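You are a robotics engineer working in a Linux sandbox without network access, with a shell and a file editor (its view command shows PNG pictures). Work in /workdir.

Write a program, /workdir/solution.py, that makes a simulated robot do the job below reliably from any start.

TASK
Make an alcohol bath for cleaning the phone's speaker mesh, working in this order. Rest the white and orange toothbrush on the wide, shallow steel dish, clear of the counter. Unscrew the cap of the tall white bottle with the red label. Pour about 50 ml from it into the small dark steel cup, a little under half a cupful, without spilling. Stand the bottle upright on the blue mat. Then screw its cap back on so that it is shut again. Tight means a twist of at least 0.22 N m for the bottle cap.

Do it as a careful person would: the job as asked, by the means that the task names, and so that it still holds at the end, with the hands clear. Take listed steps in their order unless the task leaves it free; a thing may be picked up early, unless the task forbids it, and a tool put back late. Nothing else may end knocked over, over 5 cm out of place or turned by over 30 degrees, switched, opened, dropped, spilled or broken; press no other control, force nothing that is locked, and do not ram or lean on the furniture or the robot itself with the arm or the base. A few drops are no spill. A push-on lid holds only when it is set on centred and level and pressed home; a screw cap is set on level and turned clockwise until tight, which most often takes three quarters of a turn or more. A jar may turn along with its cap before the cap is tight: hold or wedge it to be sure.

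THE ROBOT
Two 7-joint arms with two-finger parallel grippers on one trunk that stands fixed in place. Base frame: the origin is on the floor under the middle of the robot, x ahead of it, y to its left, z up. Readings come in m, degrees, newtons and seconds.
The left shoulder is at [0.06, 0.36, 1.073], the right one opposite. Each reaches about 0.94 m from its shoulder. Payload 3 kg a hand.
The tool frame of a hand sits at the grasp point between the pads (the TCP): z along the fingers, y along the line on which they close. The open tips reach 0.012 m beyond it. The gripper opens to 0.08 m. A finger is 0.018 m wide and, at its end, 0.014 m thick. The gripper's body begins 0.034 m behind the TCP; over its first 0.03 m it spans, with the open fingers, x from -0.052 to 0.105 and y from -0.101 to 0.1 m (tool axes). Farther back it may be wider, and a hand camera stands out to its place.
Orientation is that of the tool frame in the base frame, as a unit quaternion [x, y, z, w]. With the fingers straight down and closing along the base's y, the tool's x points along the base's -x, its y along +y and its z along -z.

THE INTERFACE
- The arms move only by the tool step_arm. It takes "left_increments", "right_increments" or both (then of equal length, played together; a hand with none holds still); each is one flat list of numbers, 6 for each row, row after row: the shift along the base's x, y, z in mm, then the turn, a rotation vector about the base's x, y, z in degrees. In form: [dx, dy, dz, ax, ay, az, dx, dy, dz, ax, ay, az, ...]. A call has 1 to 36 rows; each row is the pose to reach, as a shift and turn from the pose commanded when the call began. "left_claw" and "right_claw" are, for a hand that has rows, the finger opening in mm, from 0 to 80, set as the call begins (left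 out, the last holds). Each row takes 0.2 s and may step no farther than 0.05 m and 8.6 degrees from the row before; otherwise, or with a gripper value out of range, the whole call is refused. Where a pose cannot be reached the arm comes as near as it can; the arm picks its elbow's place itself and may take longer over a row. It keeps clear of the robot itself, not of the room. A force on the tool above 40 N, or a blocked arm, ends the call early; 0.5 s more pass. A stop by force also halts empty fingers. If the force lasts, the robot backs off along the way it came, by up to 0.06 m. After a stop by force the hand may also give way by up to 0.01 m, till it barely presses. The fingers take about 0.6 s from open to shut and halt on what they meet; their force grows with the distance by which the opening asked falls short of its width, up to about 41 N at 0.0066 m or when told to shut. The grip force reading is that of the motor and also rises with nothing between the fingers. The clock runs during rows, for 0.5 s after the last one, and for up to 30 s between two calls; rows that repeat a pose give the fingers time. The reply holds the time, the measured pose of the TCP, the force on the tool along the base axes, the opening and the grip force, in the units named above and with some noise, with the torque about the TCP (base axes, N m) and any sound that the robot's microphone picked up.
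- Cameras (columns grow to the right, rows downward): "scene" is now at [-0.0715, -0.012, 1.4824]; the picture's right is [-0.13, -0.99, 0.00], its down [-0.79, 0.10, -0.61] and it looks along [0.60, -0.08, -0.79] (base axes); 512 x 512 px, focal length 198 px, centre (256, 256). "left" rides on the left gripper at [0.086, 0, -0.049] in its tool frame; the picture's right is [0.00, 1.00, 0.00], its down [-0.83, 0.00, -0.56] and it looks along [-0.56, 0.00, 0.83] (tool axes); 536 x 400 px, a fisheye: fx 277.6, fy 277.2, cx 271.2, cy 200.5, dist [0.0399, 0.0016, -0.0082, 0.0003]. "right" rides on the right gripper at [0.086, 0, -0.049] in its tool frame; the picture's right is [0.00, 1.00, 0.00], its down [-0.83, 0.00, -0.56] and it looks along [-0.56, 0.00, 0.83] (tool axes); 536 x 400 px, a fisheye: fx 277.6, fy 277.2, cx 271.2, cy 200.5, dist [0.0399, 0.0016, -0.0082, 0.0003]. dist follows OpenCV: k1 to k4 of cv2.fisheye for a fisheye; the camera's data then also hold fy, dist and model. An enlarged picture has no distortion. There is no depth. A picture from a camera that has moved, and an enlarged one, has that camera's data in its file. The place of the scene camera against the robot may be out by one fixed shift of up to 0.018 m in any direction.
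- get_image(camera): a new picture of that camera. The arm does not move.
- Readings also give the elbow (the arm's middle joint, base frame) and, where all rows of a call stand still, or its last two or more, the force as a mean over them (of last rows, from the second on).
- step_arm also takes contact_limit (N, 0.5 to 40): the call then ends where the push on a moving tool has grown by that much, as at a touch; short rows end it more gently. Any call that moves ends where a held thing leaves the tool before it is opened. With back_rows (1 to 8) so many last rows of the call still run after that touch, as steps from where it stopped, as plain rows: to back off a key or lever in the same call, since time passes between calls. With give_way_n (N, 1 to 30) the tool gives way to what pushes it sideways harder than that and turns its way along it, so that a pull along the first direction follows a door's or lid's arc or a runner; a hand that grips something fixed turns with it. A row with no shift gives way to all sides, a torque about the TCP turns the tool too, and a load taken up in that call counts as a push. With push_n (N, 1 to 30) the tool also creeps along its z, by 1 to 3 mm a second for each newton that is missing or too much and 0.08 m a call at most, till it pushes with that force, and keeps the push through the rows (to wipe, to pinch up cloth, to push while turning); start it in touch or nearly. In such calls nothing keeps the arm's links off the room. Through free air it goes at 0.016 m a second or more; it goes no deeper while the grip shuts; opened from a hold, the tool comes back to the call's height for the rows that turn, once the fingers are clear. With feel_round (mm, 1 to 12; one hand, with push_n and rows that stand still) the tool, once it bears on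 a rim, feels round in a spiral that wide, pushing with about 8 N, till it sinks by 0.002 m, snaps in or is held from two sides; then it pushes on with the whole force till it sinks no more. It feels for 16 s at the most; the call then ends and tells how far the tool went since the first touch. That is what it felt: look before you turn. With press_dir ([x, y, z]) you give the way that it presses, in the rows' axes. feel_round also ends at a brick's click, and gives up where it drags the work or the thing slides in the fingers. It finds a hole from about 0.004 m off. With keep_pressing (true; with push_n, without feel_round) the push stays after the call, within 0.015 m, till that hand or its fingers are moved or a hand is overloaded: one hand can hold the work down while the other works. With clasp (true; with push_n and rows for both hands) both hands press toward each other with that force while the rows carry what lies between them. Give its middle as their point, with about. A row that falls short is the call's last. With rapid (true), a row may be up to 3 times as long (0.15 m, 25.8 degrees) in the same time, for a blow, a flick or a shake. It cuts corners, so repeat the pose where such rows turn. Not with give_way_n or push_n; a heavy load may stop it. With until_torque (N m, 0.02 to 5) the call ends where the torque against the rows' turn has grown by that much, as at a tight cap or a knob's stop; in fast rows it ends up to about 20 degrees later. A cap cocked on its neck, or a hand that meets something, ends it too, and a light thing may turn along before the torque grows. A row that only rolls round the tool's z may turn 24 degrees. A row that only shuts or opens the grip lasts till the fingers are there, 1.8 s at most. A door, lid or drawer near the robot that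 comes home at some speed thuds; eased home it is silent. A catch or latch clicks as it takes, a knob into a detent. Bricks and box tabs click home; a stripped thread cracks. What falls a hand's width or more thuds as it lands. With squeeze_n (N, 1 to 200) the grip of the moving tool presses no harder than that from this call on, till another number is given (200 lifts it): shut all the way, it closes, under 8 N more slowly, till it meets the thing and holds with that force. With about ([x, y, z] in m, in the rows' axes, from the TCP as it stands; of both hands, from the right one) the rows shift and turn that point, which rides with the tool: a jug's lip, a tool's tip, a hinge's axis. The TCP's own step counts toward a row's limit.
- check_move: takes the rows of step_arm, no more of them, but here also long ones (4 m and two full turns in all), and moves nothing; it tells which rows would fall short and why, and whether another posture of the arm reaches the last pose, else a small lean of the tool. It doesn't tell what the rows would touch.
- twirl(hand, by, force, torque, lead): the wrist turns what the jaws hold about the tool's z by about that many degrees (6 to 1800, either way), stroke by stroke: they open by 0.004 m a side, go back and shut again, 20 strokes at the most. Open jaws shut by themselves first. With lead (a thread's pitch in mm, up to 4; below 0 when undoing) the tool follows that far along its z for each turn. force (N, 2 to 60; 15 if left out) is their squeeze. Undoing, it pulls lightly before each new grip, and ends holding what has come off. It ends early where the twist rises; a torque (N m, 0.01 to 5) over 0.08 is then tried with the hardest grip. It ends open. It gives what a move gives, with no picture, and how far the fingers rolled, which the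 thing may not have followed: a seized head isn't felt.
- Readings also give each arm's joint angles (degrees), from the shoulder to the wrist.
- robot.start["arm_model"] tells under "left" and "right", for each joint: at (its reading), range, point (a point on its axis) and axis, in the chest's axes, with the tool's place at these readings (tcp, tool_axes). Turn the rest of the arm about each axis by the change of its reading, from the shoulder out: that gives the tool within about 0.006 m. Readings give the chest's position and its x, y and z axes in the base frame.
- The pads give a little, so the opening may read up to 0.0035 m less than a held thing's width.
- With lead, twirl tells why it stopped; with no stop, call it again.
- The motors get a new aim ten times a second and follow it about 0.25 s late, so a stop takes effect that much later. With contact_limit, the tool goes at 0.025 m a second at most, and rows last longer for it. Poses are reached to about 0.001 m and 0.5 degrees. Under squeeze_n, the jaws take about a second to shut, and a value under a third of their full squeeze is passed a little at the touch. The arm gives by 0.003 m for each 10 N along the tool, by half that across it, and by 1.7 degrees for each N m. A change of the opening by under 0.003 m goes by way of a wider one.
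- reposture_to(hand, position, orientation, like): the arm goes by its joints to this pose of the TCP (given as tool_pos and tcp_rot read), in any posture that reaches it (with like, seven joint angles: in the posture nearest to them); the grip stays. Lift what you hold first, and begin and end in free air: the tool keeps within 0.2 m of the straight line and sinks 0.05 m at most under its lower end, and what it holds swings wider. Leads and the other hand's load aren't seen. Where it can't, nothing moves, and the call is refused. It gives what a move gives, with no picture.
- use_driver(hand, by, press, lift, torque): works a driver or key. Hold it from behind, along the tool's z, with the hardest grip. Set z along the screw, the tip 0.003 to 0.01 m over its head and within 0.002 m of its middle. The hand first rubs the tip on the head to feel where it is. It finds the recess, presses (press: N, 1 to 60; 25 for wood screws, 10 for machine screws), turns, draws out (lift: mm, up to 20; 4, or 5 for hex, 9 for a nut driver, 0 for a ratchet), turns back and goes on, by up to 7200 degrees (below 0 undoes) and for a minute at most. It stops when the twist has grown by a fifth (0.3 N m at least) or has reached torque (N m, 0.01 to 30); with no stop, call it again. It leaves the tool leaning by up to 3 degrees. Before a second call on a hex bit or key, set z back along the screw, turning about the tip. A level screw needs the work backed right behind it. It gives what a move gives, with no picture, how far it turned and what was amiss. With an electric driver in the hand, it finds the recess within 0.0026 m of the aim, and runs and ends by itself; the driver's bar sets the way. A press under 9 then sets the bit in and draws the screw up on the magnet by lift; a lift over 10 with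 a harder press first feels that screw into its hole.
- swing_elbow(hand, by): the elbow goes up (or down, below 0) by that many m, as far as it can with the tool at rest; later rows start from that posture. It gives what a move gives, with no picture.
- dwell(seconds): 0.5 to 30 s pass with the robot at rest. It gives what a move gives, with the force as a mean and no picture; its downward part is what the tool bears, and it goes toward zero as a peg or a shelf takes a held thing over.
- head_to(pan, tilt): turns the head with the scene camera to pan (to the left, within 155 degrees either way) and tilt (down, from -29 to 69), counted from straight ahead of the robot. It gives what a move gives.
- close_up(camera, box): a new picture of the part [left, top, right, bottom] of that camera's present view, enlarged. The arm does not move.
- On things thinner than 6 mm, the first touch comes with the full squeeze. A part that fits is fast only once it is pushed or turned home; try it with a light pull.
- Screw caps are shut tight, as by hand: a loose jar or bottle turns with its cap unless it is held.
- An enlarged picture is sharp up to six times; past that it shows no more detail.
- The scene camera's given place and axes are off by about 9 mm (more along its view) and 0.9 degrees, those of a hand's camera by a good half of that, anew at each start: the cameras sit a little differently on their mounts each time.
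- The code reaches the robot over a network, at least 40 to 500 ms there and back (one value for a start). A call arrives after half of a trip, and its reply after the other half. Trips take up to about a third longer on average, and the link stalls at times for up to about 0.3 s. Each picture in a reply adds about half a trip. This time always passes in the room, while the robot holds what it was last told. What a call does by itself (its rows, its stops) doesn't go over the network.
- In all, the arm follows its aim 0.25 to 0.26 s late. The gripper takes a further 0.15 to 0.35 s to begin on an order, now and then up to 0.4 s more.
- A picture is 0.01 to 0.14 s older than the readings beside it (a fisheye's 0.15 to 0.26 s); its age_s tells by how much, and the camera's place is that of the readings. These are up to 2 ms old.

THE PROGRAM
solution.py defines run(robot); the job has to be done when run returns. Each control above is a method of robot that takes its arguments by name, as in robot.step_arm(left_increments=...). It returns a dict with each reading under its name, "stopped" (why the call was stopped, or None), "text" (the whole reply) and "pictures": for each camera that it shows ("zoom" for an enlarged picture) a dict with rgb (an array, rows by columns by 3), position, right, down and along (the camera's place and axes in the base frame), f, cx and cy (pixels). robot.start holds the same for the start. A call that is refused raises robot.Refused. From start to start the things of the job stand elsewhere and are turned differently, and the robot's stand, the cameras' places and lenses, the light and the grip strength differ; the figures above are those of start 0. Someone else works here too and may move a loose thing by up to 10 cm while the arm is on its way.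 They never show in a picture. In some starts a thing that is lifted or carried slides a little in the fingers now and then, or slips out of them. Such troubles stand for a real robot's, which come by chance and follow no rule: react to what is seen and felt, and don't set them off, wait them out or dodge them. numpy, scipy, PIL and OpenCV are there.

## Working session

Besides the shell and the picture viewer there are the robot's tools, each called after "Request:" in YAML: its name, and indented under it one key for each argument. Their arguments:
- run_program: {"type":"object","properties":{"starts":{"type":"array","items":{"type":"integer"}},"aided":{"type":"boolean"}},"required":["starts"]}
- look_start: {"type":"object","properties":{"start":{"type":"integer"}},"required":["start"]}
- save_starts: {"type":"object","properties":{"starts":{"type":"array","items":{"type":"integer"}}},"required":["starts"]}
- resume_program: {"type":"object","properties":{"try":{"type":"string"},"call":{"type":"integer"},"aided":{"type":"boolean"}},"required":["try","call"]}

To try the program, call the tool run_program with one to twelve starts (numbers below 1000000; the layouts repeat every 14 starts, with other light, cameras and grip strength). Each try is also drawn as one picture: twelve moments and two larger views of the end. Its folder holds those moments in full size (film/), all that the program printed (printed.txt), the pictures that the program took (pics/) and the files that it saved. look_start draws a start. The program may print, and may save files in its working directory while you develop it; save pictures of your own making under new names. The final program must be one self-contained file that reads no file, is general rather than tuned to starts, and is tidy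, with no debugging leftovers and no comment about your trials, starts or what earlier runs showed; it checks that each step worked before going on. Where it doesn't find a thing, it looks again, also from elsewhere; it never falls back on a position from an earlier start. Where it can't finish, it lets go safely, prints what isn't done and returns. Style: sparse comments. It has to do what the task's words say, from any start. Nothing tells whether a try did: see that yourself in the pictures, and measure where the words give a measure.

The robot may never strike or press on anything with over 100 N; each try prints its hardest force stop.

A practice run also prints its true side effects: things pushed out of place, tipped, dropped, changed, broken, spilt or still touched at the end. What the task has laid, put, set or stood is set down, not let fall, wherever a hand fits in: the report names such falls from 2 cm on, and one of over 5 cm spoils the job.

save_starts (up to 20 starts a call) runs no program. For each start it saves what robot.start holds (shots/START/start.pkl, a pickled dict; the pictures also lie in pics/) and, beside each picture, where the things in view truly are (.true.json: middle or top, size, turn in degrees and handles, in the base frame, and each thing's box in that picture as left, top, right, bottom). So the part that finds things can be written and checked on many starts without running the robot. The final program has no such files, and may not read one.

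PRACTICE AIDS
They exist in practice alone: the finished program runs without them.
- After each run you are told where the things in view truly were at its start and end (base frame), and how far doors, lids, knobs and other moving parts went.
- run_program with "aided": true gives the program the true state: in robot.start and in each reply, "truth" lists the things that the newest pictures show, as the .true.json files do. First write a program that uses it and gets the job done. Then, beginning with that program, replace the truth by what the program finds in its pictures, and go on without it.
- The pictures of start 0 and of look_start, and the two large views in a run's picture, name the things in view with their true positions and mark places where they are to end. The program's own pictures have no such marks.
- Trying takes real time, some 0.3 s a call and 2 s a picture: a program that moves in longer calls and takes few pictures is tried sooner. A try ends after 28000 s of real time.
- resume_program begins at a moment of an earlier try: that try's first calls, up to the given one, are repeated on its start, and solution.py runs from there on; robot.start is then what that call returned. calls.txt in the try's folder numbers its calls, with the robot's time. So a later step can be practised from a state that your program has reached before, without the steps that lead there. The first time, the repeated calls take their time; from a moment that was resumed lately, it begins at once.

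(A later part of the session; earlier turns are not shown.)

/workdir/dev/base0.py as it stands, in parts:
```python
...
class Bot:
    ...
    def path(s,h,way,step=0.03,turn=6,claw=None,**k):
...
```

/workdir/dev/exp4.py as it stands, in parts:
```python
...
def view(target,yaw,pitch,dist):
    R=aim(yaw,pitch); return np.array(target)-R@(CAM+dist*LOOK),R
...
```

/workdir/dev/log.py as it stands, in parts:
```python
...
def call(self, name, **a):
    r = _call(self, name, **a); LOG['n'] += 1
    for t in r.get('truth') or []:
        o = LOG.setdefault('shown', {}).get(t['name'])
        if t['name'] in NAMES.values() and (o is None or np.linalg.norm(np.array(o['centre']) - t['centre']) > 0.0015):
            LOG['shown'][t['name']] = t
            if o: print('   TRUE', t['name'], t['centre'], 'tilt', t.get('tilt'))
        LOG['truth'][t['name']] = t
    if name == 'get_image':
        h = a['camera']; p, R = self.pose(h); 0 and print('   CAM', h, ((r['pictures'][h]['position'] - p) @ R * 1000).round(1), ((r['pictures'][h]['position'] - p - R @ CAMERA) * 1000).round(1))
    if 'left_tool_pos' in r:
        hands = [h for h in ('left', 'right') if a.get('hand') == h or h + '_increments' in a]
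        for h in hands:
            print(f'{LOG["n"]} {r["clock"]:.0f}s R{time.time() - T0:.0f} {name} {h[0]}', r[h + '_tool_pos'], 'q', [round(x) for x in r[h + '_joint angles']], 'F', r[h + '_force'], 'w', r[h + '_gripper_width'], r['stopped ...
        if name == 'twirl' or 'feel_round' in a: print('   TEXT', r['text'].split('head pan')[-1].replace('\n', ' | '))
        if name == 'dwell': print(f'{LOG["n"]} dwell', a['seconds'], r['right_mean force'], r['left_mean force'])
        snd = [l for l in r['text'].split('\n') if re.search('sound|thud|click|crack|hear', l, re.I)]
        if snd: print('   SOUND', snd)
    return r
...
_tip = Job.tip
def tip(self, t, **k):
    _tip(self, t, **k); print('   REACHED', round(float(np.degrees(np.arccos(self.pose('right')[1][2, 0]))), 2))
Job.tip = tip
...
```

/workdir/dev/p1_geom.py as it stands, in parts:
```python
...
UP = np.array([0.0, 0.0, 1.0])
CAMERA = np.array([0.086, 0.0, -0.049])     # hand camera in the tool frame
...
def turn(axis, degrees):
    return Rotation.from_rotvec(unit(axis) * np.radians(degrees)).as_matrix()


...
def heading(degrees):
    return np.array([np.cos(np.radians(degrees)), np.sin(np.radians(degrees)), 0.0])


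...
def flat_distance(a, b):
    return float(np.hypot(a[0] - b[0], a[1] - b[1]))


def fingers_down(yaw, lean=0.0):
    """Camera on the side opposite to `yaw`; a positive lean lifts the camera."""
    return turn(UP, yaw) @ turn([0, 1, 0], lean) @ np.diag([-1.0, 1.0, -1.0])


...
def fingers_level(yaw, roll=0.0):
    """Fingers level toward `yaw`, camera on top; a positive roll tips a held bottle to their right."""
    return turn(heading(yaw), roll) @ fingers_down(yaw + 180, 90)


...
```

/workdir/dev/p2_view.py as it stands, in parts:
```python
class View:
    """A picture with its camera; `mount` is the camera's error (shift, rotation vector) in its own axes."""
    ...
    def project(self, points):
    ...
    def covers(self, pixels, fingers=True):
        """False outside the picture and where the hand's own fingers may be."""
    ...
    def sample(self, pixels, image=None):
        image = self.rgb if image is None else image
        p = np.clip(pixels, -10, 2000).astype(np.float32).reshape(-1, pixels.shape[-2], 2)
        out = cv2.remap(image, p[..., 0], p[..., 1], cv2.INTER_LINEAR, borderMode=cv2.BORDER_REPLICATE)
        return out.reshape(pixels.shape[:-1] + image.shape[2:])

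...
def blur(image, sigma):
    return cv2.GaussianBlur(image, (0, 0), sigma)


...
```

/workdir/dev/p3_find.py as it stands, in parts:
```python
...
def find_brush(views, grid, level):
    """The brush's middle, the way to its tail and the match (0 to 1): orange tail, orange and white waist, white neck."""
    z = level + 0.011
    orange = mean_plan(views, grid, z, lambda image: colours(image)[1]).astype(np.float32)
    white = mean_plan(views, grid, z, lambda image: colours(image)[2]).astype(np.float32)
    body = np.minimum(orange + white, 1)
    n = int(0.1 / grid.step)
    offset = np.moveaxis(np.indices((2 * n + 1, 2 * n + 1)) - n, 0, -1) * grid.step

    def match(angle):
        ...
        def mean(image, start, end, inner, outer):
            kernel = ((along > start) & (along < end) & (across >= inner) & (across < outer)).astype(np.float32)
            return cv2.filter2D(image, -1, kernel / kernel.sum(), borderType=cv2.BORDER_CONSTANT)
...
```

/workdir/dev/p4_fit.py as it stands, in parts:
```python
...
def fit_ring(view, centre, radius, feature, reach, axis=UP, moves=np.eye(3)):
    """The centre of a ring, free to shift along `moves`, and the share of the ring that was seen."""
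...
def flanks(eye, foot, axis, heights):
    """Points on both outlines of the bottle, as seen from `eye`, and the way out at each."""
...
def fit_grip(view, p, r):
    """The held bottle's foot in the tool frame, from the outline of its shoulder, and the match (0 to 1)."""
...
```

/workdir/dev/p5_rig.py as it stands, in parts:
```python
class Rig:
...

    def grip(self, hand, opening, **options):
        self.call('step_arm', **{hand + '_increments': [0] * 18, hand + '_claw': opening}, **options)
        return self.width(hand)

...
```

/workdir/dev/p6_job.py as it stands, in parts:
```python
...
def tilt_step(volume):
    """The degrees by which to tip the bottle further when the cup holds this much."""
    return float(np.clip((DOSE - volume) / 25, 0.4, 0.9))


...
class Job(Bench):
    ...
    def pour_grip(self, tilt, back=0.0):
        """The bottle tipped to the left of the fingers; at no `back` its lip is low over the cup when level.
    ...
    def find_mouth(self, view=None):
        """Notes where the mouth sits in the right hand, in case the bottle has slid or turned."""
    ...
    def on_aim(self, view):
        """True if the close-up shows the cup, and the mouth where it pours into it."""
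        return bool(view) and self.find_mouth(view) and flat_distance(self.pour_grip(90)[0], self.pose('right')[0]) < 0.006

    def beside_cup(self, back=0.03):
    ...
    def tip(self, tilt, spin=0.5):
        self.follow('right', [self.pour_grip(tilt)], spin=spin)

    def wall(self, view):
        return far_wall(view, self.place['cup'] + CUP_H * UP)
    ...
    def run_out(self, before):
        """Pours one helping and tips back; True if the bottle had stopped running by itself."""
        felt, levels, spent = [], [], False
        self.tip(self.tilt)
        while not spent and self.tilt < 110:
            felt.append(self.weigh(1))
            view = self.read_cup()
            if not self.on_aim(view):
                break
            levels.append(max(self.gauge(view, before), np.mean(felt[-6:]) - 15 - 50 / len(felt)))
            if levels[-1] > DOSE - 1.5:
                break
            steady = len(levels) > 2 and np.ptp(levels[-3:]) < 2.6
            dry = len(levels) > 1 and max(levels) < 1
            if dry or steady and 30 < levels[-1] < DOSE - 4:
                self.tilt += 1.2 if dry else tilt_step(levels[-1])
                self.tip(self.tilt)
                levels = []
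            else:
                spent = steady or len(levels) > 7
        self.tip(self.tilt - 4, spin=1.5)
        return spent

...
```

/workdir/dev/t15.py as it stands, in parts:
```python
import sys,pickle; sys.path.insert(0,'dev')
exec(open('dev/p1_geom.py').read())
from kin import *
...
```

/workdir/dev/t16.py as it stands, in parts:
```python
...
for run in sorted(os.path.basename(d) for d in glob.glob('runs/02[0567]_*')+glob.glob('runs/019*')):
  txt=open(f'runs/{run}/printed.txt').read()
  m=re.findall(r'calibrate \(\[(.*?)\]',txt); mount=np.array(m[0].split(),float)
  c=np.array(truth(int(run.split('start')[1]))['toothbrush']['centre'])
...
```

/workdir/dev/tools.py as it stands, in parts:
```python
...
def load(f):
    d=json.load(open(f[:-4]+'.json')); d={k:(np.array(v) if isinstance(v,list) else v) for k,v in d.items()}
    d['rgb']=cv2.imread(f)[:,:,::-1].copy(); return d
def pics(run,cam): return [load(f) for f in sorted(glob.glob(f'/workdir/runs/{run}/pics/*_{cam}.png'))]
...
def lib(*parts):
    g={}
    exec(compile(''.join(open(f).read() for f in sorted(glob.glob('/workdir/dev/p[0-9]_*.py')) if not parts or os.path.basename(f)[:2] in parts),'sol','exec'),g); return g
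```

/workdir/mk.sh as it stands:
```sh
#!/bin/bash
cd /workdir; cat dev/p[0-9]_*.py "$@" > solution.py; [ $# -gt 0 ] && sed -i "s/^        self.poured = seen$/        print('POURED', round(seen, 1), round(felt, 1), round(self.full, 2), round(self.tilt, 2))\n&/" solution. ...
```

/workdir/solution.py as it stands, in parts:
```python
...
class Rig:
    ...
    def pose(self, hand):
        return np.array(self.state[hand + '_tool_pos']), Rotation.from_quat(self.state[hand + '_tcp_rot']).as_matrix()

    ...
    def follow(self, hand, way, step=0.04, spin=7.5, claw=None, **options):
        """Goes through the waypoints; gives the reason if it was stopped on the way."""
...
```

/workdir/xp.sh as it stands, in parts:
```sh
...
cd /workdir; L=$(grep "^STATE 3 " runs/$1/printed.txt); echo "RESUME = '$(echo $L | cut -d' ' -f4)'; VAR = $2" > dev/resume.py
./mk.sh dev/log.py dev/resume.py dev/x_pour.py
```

View /workdir/v/a.png

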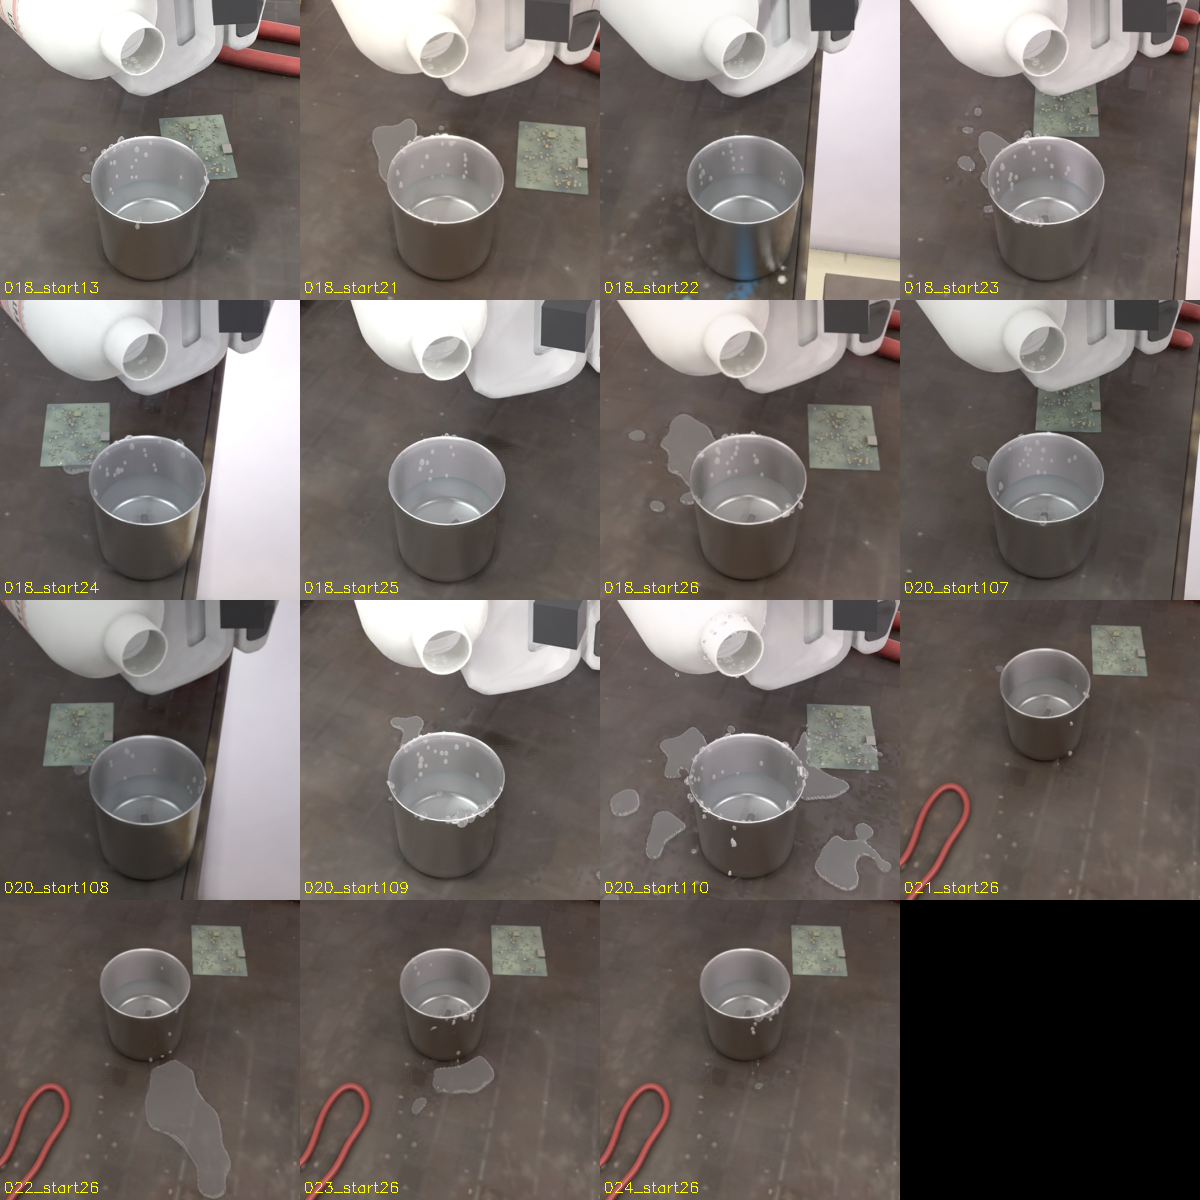

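```bash
cd /workdir && ls runs/028_start203/pics | grep right.png | tr '\n' ' '; python3 - <<'E'
import cv2,glob,numpy as np
d='runs/028_start203/pics/'
al={int(f.split('/')[-1][:3]):f for f in glob.glob(d+'*_right.png')}
fs=[al[min(al,key=lambda k:abs(k-n-0.6))] for n in (59,66,75,79,105,109,124,129,133)]
ims=[cv2.resize(cv2.imread(f),(480,358)) for f in fs]
for im,f in zip(ims,fs): cv2.putText(im,f[-13:],(3,20),0,0.6,(0,255,255),1)
cv2.imwrite('v/a.png',np.vstack([np.hstack(ims[i:i+3]) for i in range(0,len(ims),3)]))
E
```

```text
000_right.png 003_right.png 007_right.png 010_right.png 013_right.png 016_right.png 020_right.png 051_right.png 053_right.png 056_right.png 059_right.png 061_right.png 063_right.png 066_right.png 068_right.png 070_right.png 073_right.png 079_right.png 082_right.png 091_right.png 093_right.png 096_right.png 098_right.png 128_right.png 130_right.png 132_right.png 135_right.png 137_right.png 139_right.png 142_right.png 144_right.png 150_right.png 152_right.png 155_right.png 157_right.png 160_right.png 162_right.png 165_right.png 168_right.png 170_right.png 172_right.png 174_right.png 183_right.png 185_right.png 188_right.png 190_right.png 192_right.png 194_right.png 196_right.png 198_right.png 201_right.png 203_right.png 208_right.png 210_right.png 214_right.png 216_right.png 300_right.png 305_right.png 307_right.png 309_right.png 311_right.png 314_right.png 316_right.png 318_right.png 
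```

View /workdir/v/a.png

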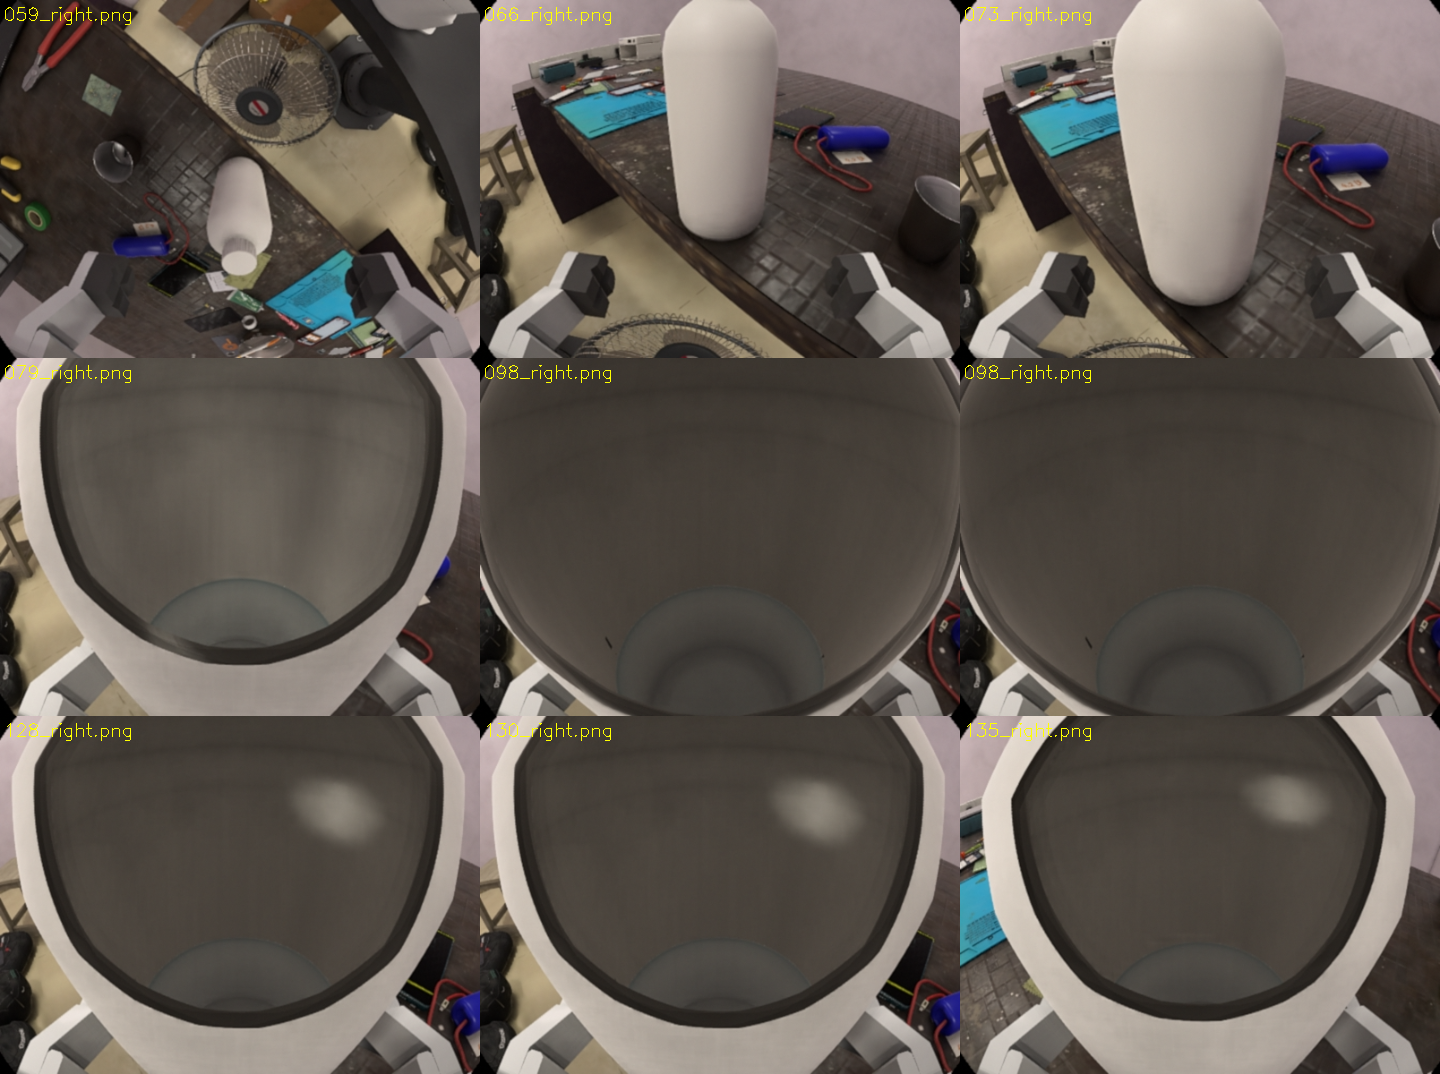

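```bash
cd /workdir && cat dev/tools.py | head -40; cat > dev/t17.py <<'E'
import sys; sys.path.insert(0,'dev')
from tools import *
g=lib('p1','p2','p3','p4'); globals().update(g)
run='028_start203'
txt=open(f'runs/{run}/printed.txt').read()
m=re.findall(r'calibrate \(\[(.*?)\]',txt); mount=np.array(m[-1].split(),float)
ims=[]
for n in ('079','093','130','135','157','160'):
    f=f'runs/{run}/pics/{n}_right.png'; d=json.load(open(f[:-4]+'.json')); d={k:(np.array(v) if isinstance(v,list) else v) for k,v in d.items()}; d['rgb']=cv2.imread(f)[...,::-1]
    v=View(d,'right',mount); A=np.column_stack([d[k] for k in ('right','down','along')]); C=np.array([[0,1,0],[-0.829,0,-0.559],[-0.559,0,0.829]]).T
    r=A@C.T; p=d['position']-r@CAMERA
    h,s=fit_grip(v,p,r); im=cv2.imread(f)
    for hh,col in ((h,(0,0,255)),(np.array([-0.075,0,0.004]),(0,255,0))):
        pts,out=flanks(v.eye,p+r@hh,r[:,0],np.linspace(0.112,0.182,36))
        for x,y in v.project(pts): cv2.circle(im,(int(x),int(y)),1,col,-1)
    cv2.putText(im,f'{n} {h*1000} {s:.2f}',(100,200),0,0.6,(0,255,255),1); ims.append(im)
cv2.imwrite('v/a.png',np.vstack([np.hstack(ims[i:i+3]) for i in range(0,len(ims),3)]))
E
python3 dev/t17.py
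```

```text
import json,glob,cv2,numpy as np,os,re,sys,time
np.set_printoptions(precision=4,suppress=True,linewidth=200)
def load(f):
    d=json.load(open(f[:-4]+'.json')); d={k:(np.array(v) if isinstance(v,list) else v) for k,v in d.items()}
    d['rgb']=cv2.imread(f)[:,:,::-1].copy(); return d
def pics(run,cam): return [load(f) for f in sorted(glob.glob(f'/workdir/runs/{run}/pics/*_{cam}.png'))]
def truth(s):
    T={}
    for c in ['scene','left','right']:
        for t in json.load(open(f'/workdir/shots/{s%14}/pics/000_{c}.true.json'))['things']: T[t['name']]=t
    return T
def lib(*parts):
    g={}
    exec(compile(''.join(open(f).read() for f in sorted(glob.glob('/workdir/dev/p[0-9]_*.py')) if not parts or os.path.basename(f)[:2] in parts),'sol','exec'),g); return g
```

View /workdir/v/a.png

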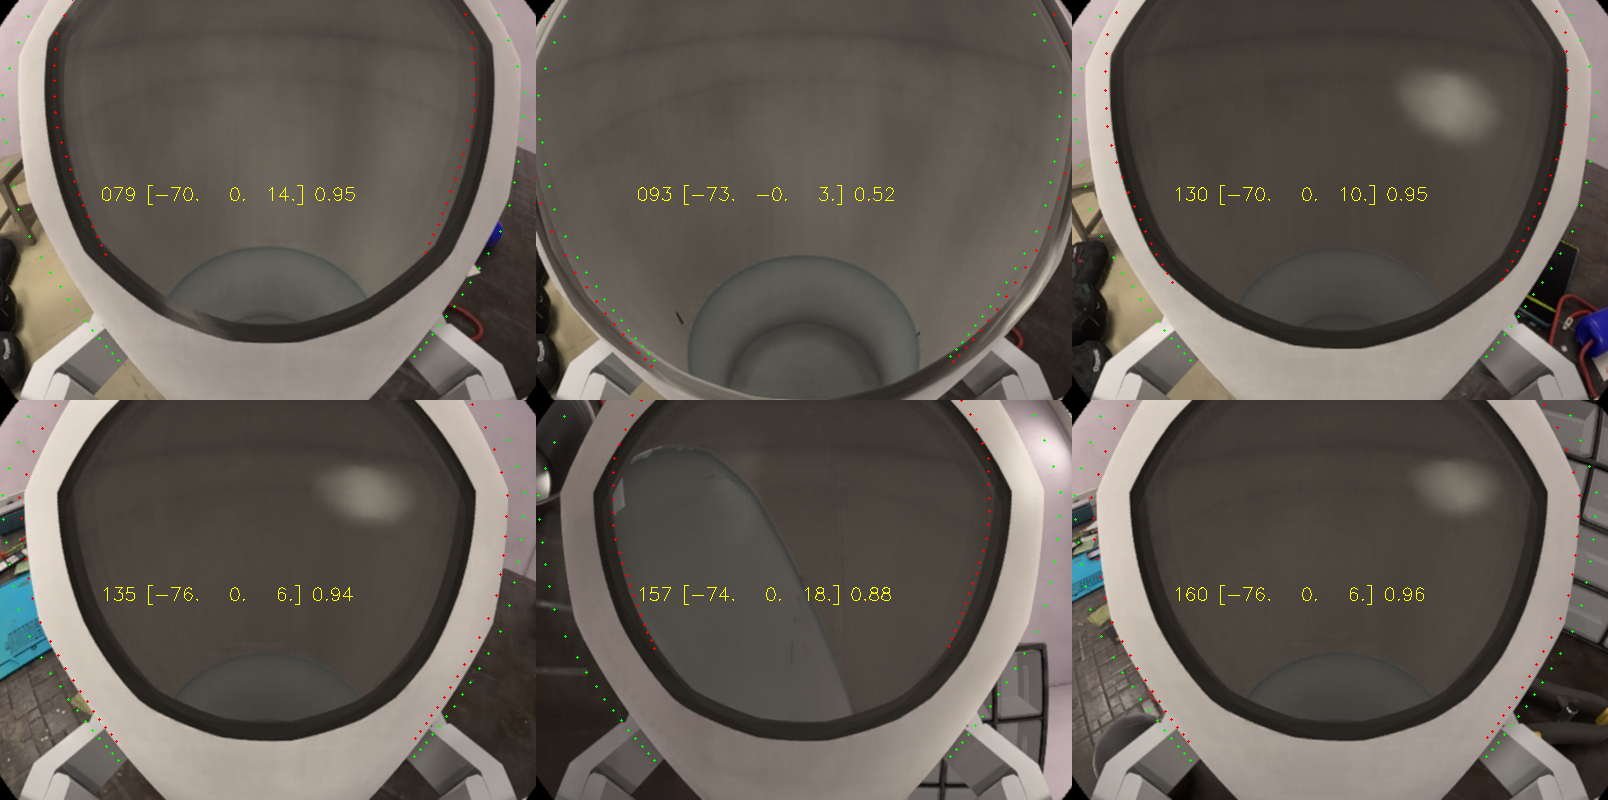

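```bash
cd /workdir && cat > dev/t18.py <<'E'
import sys; sys.path.insert(0,'dev')
from tools import *
from multiprocessing import Pool
g=lib('p1','p2','p3','p4'); globals().update(g)
def fit2(view, p, r, lim):
    image = np.log(blur(view.rgb, 1.5) + 15)
    def match(hold):
        points, out = flanks(view.eye, p + r @ hold, r[:, 0], np.linspace(0.112, 0.182, 36))
        pixels = view.project(points + np.array([-0.003, -0.001, 0.001])[:, None, None] * out)
        seen = view.covers(pixels[2], fingers=False)
        deep, inner, outer = view.sample(pixels, image)
        edge = np.linalg.norm(inner - outer, axis=-1) - 2 * np.linalg.norm(inner - deep, axis=-1)
        edge = np.where((outer - inner).mean(-1) < lim, edge, 0)
        return float(np.sum(np.clip(edge / 0.3, -0.5, 1) * seen) / max(seen.sum(), 30))
    hold = max(np.mgrid[-155:-65:2, -2:3, 0:20:2].reshape(3, -1).T / 1000, key=match)
    hold = max(hold + np.mgrid[-4:5:2, -2:3, -4:5:2].reshape(3, -1).T / 2000, key=match)
    return hold * [1, 0, 1], match(hold)
def one(run):
  txt=open(f'runs/{run}/printed.txt').read()
  m=re.findall(r'calibrate \(\[(.*?)\]',txt); mount=np.array(m[-1].split(),float)
  P=[d for d in pics(run,'right') if abs(d['along'][2])<0.7]
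  keep=[]
  for d in P:
    if not keep or np.linalg.norm(keep[-1]['position']-d['position'])>0.002: keep.append(d)
    else: keep[-1]=d
  out=[]; sc=[]
  for d in keep[3:]:
    v=View(d,'right',mount); A=np.column_stack([d[k] for k in ('right','down','along')]); C=np.array([[0,1,0],[-0.829,0,-0.559],[-0.559,0,0.829]]).T
    r=A@C.T; p=d['position']-r@CAMERA
    R=[fit2(v,p,r,l) for l in (9,0.3)]
    if R[0][1]<0.38 and R[1][1]<0.38: continue
    sc.append(R[1][1])
    if np.abs(R[0][0]-R[1][0]).max()>0.0021 or R[1][1]<0.5: out.append(' -> '.join(f'{-h[0]*1000:.0f}/{h[2]*1000:.0f}/{s:.2f}' for h,s in R))
  return f'{run} n={len(sc)} med {np.median(sc) if sc else 0:.2f} | '+' ; '.join(out)
if __name__=='__main__':
    runs=[os.path.basename(d) for a in sys.argv[1:] for d in sorted(glob.glob(f'runs/{a}*'))]
    with Pool(min(os.cpu_count(),8)) as pool:
        for l in pool.imap(one,runs): print(l,flush=True)
E
nproc; OMP_NUM_THREADS=1 timeout 570 python3 dev/t18.py 028 027 026
```

```text
2
028_start200 n=16 med 0.82 | 116/6/0.49 -> 116/6/0.49
028_start201 n=14 med 0.83 | 
028_start202 n=12 med 0.87 | 76/3/0.46 -> 77/6/0.43
028_start203 n=27 med 0.94 | 73/3/0.52 -> 68/3/0.43 ; 75/2/0.58 -> 75/4/0.24 ; 70/10/0.95 -> 70/13/0.84 ; 74/18/0.88 -> 77/5/0.74
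028_start204 n=12 med 0.93 | 
028_start205 n=13 med 0.83 | 74/2/0.47 -> 74/2/0.47
028_start206 n=12 med 0.87 | 
028_start207 n=14 med 0.85 | 
028_start208 n=14 med 0.88 | 
028_start209 n=14 med 0.90 | 
028_start210 n=12 med 0.93 | 
028_start211 n=12 med 0.90 | 
027_start115 n=15 med 0.86 | 
027_start116 n=13 med 0.82 | 76/1/0.47 -> 76/1/0.42
027_start117 n=14 med 0.91 | 
027_start118 n=12 med 0.89 | 74/10/0.43 -> 74/10/0.43
027_start119 n=14 med 0.93 | 
027_start120 n=12 med 0.93 | 
027_start121 n=13 med 0.88 | 
027_start122 n=13 med 0.85 | 
027_start123 n=12 med 0.90 | 
027_start124 n=0 med 0.00 | 
027_start125 n=17 med 0.78 | 
027_start126 n=12 med 0.89 | 
026_start111 n=13 med 0.83 | 
026_start112 n=12 med 0.93 | 
026_start113 n=12 med 0.89 | 116/3/0.50 -> 116/3/0.50
026_start114 n=14 med 0.90 | 
```

```bash
cd /workdir && python3 - <<'E'
s=open('dev/t18.py').read()
s=s.replace("        edge = np.where((outer - inner).mean(-1) < lim, edge, 0)\n        return float(np.sum(np.clip(edge / 0.3, -0.5, 1) * seen) / max(seen.sum(), 30))",
"        bright = np.clip((inner.max(-1) - white + lim) / 0.3, 0, 1)\n        return float(np.sum(np.clip(edge / 0.3, -0.5, bright) * seen) / max(seen.sum(), 30))")
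s=s.replace("    def match(hold):","    white = np.percentile(image.max(-1), 90)\n    def match(hold):").replace("(9,0.3)","(9,0.75)").replace("keep[3:]","keep[2:]")
open('dev/t18.py','w').write(s)
E
OMP_NUM_THREADS=1 timeout 575 python3 dev/t18.py 028 027 026 025
```

```text
028_start200 n=17 med 0.82 | 116/6/0.49 -> 116/6/0.49 ; 116/6/0.49 -> 116/6/0.49
028_start201 n=15 med 0.82 | 
028_start202 n=13 med 0.88 | 76/3/0.46 -> 76/3/0.46
028_start203 n=28 med 0.94 | 70/14/0.95 -> 72/15/0.38 ; 70/10/0.95 -> 75/4/0.47 ; 74/18/0.88 -> 77/5/0.74
028_start204 n=13 med 0.93 | 
028_start205 n=14 med 0.84 | 74/2/0.47 -> 74/2/0.47
028_start206 n=13 med 0.86 | 
028_start207 n=15 med 0.84 | 
028_start208 n=15 med 0.88 | 
028_start209 n=15 med 0.91 | 
028_start210 n=13 med 0.92 | 
028_start211 n=13 med 0.90 | 
027_start115 n=16 med 0.86 | 
027_start116 n=14 med 0.81 | 76/1/0.47 -> 76/1/0.47
027_start117 n=15 med 0.91 | 
027_start118 n=13 med 0.89 | 74/10/0.43 -> 75/8/0.43
027_start119 n=15 med 0.92 | 
027_start120 n=13 med 0.93 | 116/5/0.47 -> 116/5/0.47
027_start121 n=14 med 0.88 | 
027_start122 n=14 med 0.85 | 
027_start123 n=13 med 0.89 | 
027_start124 n=0 med 0.00 | 
027_start125 n=18 med 0.78 | 
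027_start126 n=13 med 0.89 | 
026_start111 n=14 med 0.83 | 
026_start112 n=13 med 0.93 | 115/5/0.50 -> 115/5/0.50
026_start113 n=13 med 0.89 | 116/3/0.50 -> 116/3/0.50
026_start114 n=15 med 0.89 | 
025_start101 n=15 med 0.87 | 
025_start103 n=16 med 0.91 | 135/4/0.43 -> 135/4/0.43 ; 134/3/0.45 -> 134/3/0.45 ; 134/3/0.45 -> 134/3/0.45
025_start110 n=15 med 0.88 | 
```

```bash
cd /workdir && sed -i 's/(9,0.75)/(0.75,0.65)/; s/-2:3, 0:20:2\]/-2:3, (-2 if lim<0.7 else 0):20:2]/' dev/t18.py && OMP_NUM_THREADS=1 timeout 575 python3 dev/t18.py 028 027 026 025
```

```text
028_start200 n=17 med 0.81 | 116/6/0.49 -> 116/6/0.48 ; 116/6/0.49 -> 116/6/0.47
028_start201 n=15 med 0.82 | 
028_start202 n=13 med 0.88 | 76/3/0.46 -> 77/6/0.41
028_start203 n=28 med 0.93 | 72/15/0.38 -> 73/5/0.61 ; 75/4/0.47 -> 75/4/0.47
028_start204 n=13 med 0.93 | 
028_start205 n=14 med 0.84 | 74/2/0.47 -> 74/2/0.44
028_start206 n=13 med 0.86 | 
028_start207 n=15 med 0.83 | 
028_start208 n=15 med 0.87 | 
028_start209 n=15 med 0.91 | 
028_start210 n=13 med 0.92 | 
028_start211 n=13 med 0.89 | 115/5/0.51 -> 115/5/0.49
027_start115 n=16 med 0.85 | 
027_start116 n=14 med 0.81 | 76/1/0.47 -> 76/1/0.46
027_start117 n=15 med 0.90 | 
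027_start118 n=13 med 0.89 | 75/8/0.43 -> 75/8/0.43
027_start119 n=15 med 0.92 | 
027_start120 n=13 med 0.93 | 116/5/0.47 -> 116/5/0.47
027_start121 n=14 med 0.87 | 
027_start122 n=14 med 0.85 | 
027_start123 n=13 med 0.89 | 
027_start124 n=0 med 0.00 | 
027_start125 n=18 med 0.78 | 
027_start126 n=13 med 0.88 | 
026_start111 n=14 med 0.83 | 
026_start112 n=13 med 0.93 | 115/5/0.50 -> 116/5/0.49
026_start113 n=13 med 0.88 | 116/3/0.50 -> 116/3/0.48
026_start114 n=15 med 0.88 | 
025_start101 n=15 med 0.86 | 
025_start103 n=16 med 0.91 | 135/4/0.43 -> 135/4/0.42 ; 134/3/0.45 -> 135/3/0.44 ; 134/3/0.45 -> 134/3/0.45
025_start110 n=15 med 0.88 | 
```

```bash
cd /workdir && python3 - <<'E'
p='dev/p4_fit.py'; s=open(p).read()
s=s.replace("""    image = np.log(blur(view.rgb, 1.5) + 15)

    def match(hold):""","""    image = np.log(blur(view.rgb, 1.5) + 15)
    white = np.percentile(image.max(-1), 90)

    def match(hold):""")
s=s.replace("""        return float(np.sum(np.clip(edge / 0.3, -0.5, 1) * seen) / max(seen.sum(), 30))""",
"""        bright = np.clip((inner.max(-1) - white + 0.65) / 0.3, 0, 1)
        return float(np.sum(np.clip(edge / 0.3, -0.5, bright) * seen) / max(seen.sum(), 30))""")
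s=s.replace("-2:3, 0:20:2]","-2:3, -2:20:2]")
open(p,'w').write(s)
p='dev/p6_job.py'; s=open(p).read()
s=s.replace("""        self.follow('right', [self.pour_grip(tilt)], spin=spin)

""","""        \"\"\"Tips the bottle over the cup, and gives the tilt that it reached.\"\"\"
        self.follow('right', [self.pour_grip(tilt)], spin=spin)
        return float(np.degrees(np.arccos(self.pose('right')[1][2, 0])))

""")
s=s.replace("""        self.tip(self.tilt)
        while not spent""","""        self.tilt = self.tip(self.tilt)
        while not spent""")
s=s.replace("""                self.tilt += 1.2 if dry else tilt_step(levels[-1])
                self.tip(self.tilt)
                levels = []
""","""                self.tilt, levels = self.tip(self.tilt + tilt_step(levels[-1])), []
""")
open(p,'w').write(s)
p='dev/log.py'; s=open(p).read()
s=s.replace("_tip(self, t, **k); print('   REACHED', round(float(np.degrees(np.arccos(self.pose('right')[1][2, 0]))), 2))","r = _tip(self, t, **k); print('   REACHED', round(r, 2)); return r")
open(p,'w').write(s)
E
./mk.sh; python3 - <<'E'
import ast,re,collections
s=open('/workdir/solution.py').read(); t=ast.parse(s)
uses=collections.Counter(re.findall(r'[A-Za-z_]\w*',s))
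for n in ast.walk(t):
    if isinstance(n,(ast.FunctionDef,ast.ClassDef)) and uses[n.name]<2: print('unused def',n.name)
    if isinstance(n,ast.FunctionDef):
        names={x.id for x in ast.walk(n) if isinstance(x,ast.Name) and isinstance(x.ctx,ast.Load)}
        st={x.id for x in ast.walk(n) if isinstance(x,ast.Name) and isinstance(x.ctx,ast.Store)}
        for a in n.args.args:
            if a.arg not in names and a.arg!='self': print('unused arg',n.name,a.arg)
        for v in st-names-{'_'}: print('unused var',n.name,v)
        if n.args.defaults or n.args.kwarg: print('  defaults',n.name,[a.arg for a in n.args.args[len(n.args.args)-len(n.args.defaults):]], n.args.kwarg and n.args.kwarg.arg)
for n in t.body:
    if isinstance(n,ast.Assign):
        for x in ast.walk(n.targets[0]):
            if isinstance(x,ast.Name) and uses[x.id]<2: print('unused const',x.id)
print(max(len(l) for l in s.split('\n')), [i+1 for i,l in enumerate(s.split('\n')) if len(l)>120])
E
grep -n "fingers_level(\|\.grip(\|fit_ring(\|find_rings(\|spokes(\|\.plan(" solution.py | cut -c1-150
```

```text
1358 solution.py
  defaults fingers_down ['lean'] None
  defaults fingers_level ['roll'] None
  defaults find_rings ['count'] None
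  defaults fit_ring ['axis', 'moves'] None
  defaults find_ring ['axis', 'moves'] None
unused def run
  defaults covers ['fingers'] None
  defaults sample ['image'] None
  defaults plan ['fingers'] None
  defaults call [] arguments
  defaults course ['count'] None
  defaults follow ['step', 'spin', 'claw'] options
  defaults go [] options
  defaults grip [] options
  defaults still [] arguments
unused def spot_mat
unused def spot_brush
unused def spot_dish
unused def spot_bottle
unused def spot_cup
  defaults side_grip ['back'] None
  defaults pour_grip ['back'] None
  defaults find_mouth ['view'] None
  defaults beside_cup ['back'] None
  defaults tip ['spin'] None
123 [313, 1187]
73:def fingers_level(yaw, roll=0.0):
175:    image, valid = view.plan(grid, z)
250:    image, valid = view.plan(grid, z, fingers=False)
266:def find_rings(views, grid, z, radius, count=3):
308:    plans = [v.plan(grid, z) for v in views]
355:        masks = [colours(v.plan(grid, dish[2] + height)[0])[1] for v in views]
375:    plans = [v.plan(grid, level) for v in views]
422:def spokes(axis, count):
428:def fit_ring(view, centre, radius, feature, reach, axis=UP, moves=np.eye(3)):
430:    out, centre, share = spokes(axis, 120), np.array(centre, float), 0.0
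452:    out, image = spokes(axis, 32), np.log(blur(view.rgb.mean(2), 1.5) + 15)
457:    return fit_ring(view, best, radius, feature, 0.0015, axis, moves)
741:        centre, score = find_rings(views, Grid(low - 0.06, high + 0.06, 0.002), self.level + DISH_H, DISH_R)[0]
756:        for centre, score in find_rings(views, Grid(low - 0.03, high + 0.03, 0.0015), self.level + CUP_H, CUP_R, 4):
816:            self.grip('left', 36)
838:                return 0.003 < self.grip('left', 0) < 0.024
866:        self.grip('left', 36)
884:        r = fingers_level(self.yaw)
926:        self.grip('right', 0)
934:        self.grip('right', 80)
947:        rims = [self.place[name] + radius * spokes(UP, 12)
1030:        self.grip('right', 80)
1078:            self.grip('left', 50)
1106:        self.grip('left', 44)
1118:        self.grip('left', 55)
1172:        r = turn(heading(POUR_YAW), -tilt) @ fingers_level(POUR_YAW + POUR_DIP * min(tilt / 60, 1))
1331:        self.grip('left', 55)
```

```bash
cd /workdir && python3 - <<'E'
def sub(p,a,b):
    s=open(p).read(); assert a in s,(p,a); open(p,'w').write(s.replace(a,b))
sub('dev/p1_geom.py','''def fingers_level(yaw, roll=0.0):
    """Fingers level toward `yaw`, camera on top; a positive roll tips a held bottle to their right."""
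    return turn(heading(yaw), roll) @ fingers_down(yaw + 180, 90)''','''def fingers_level(yaw):
    """Fingers level toward `yaw`, camera on top."""
    return fingers_down(yaw + 180, 90)''')
sub('dev/p5_rig.py',"def grip(self, hand, opening, **options):","def grip(self, hand, opening):")
sub('dev/p5_rig.py',"hand + '_claw': opening}, **options)","hand + '_claw': opening})")
sub('dev/p4_fit.py',"def fit_ring(view, centre, radius, feature, reach, axis=UP, moves=np.eye(3)):","def fit_ring(view, centre, radius, feature, reach, axis, moves):")
sub('dev/p3_find.py','''"""The brush's middle, the way to its tail and the match (0 to 1): orange tail, orange and white waist, white neck."""''','''"""The brush's middle, the way to its tail and the match (0 to 1), from its orange tail and white neck."""''')
sub('dev/p6_job.py',"""        return bool(view) and self.find_mouth(view) and flat_distance(self.pour_grip(90)[0], self.pose('right')[0]) < 0.006
""","""        if not (view and self.find_mouth(view)):
            return False
        return flat_distance(self.pour_grip(90)[0], self.pose('right')[0]) < 0.006
""")
E
./mk.sh; sed -n '/def watch_cup/,/# The mat/p' solution.py | sed -n '/def aim/,$p'; grep -n "^$" -c solution.py; awk 'NR>1 && prev=="" && prev2=="" && $0=="" {print NR} {prev2=prev; prev=$0}' solution.py; tail -c 200 solution.py
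```

```text
1360 solution.py
    def aim(self, tilt):
        """Tips the bottle to just short of pouring, checking cup and mouth on the way."""
        aside = 0.03
        for _ in range(6):
            self.tip_up()
            if not self.watch_cup():
                aside = min(aside + 0.06, 0.15)
                self.carry(self.beside_cup(aside), POUR_YAW)
                continue
            self.carry(self.beside_cup(), POUR_YAW)
            if not self.read_cup():
                continue
            self.go('right', self.pour_grip(tilt - 12, 0.02), spin=4)
            self.check_bottle()
            if self.find_mouth() and self.read_cup():
                if self.follow('right', [self.pour_grip(tilt)], step=0.004, spin=2, contact_limit=4):
                    self.raised += 0.015
                    continue
                self.trim('right', *self.pour_grip(tilt))
                view = self.read_cup()
                if self.on_aim(view):
                    return view
        raise Trouble('the bottle could not be brought over the cup')

    def tip(self, tilt, spin=0.5):
        """Tips the bottle over the cup, and gives the tilt that it reached."""
        self.follow('right', [self.pour_grip(tilt)], spin=spin)
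        return float(np.degrees(np.arccos(self.pose('right')[1][2, 0])))

    def wall(self, view):
        return far_wall(view, self.place['cup'] + CUP_H * UP)

    def gauge(self, view, before):
        return max(cup_volume(before, self.wall(view)), self.poured)

    def weigh(self, seconds):
        """The millilitres that the bottle has lost."""
        return (self.full - self.wait(seconds)) / ML_WEIGHT

    def run_out(self, before):
        """Pours one helping and tips back; True if the bottle had stopped running by itself."""
        felt, levels, spent = [], [], False
        self.tilt = self.tip(self.tilt)
        while not spent and self.tilt < 110:
            felt.append(self.weigh(1))
            view = self.read_cup()
            if not self.on_aim(view):
                break
            levels.append(max(self.gauge(view, before), np.mean(felt[-6:]) - 15 - 50 / len(felt)))
            if levels[-1] > DOSE - 1.5:
                break
            steady = len(levels) > 2 and np.ptp(levels[-3:]) < 2.6
            dry = len(levels) > 1 and max(levels) < 1
            if dry or steady and 30 < levels[-1] < DOSE - 4:
                self.tilt, levels = self.tip(self.tilt + tilt_step(levels[-1])), []
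            else:
                spent = steady or len(levels) > 7
        self.tip(self.tilt - 4, spin=1.5)
        return spent

    def measure(self, before):
        """Notes the amount in the cup from its settled level, unless the bottle's weight says otherwise."""
        felt, view = self.weigh(8), self.read_cup()
        seen = self.gauge(view, before) if view else np.inf
        if seen > DOSE - 4 or abs(seen - felt) > 25:
            felt = (self.weigh(30) + self.weigh(30)) / 2
            seen = seen if abs(seen - felt) < 15 else felt
        self.poured = seen
        return view

    def fill_cup(self):
        if self.stand[1] is HIGH_HOLD:
            self.bring_near()
        self.travel(self.beside_cup(), POUR_YAW)
        dry = float(np.interp(self.wait(5), [2.6, 5], [81, 40]))
        self.tilt, view = max(self.tilt, dry), None
        for _ in range(16):
            if not self.on_aim(view):
                before = self.wall(self.aim(dry))
            self.full = self.full or (self.wait(30) + self.wait(30)) / 2
            spent = self.run_out(before)
            view = self.measure(before)
            if self.poured > DOSE - 4:
                return
            if spent:
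                self.tilt += tilt_step(self.poured)

    def pour(self):
        self.handle(self.fill_cup)
        if self.poured < DOSE - 15:
            raise Trouble(f'the cup holds only about {self.poured:.0f} ml')
        if self.poured > DOSE + 15:
            print('Not done right: too much was poured.')

    # The mat
212
           job.let_go()
            print(f'Stopped: {trouble}. Not done: {", ".join(name for name, _ in steps[i:])}.')
            return
    print(f'Done: the cup holds about {job.poured:.0f} ml.')
```

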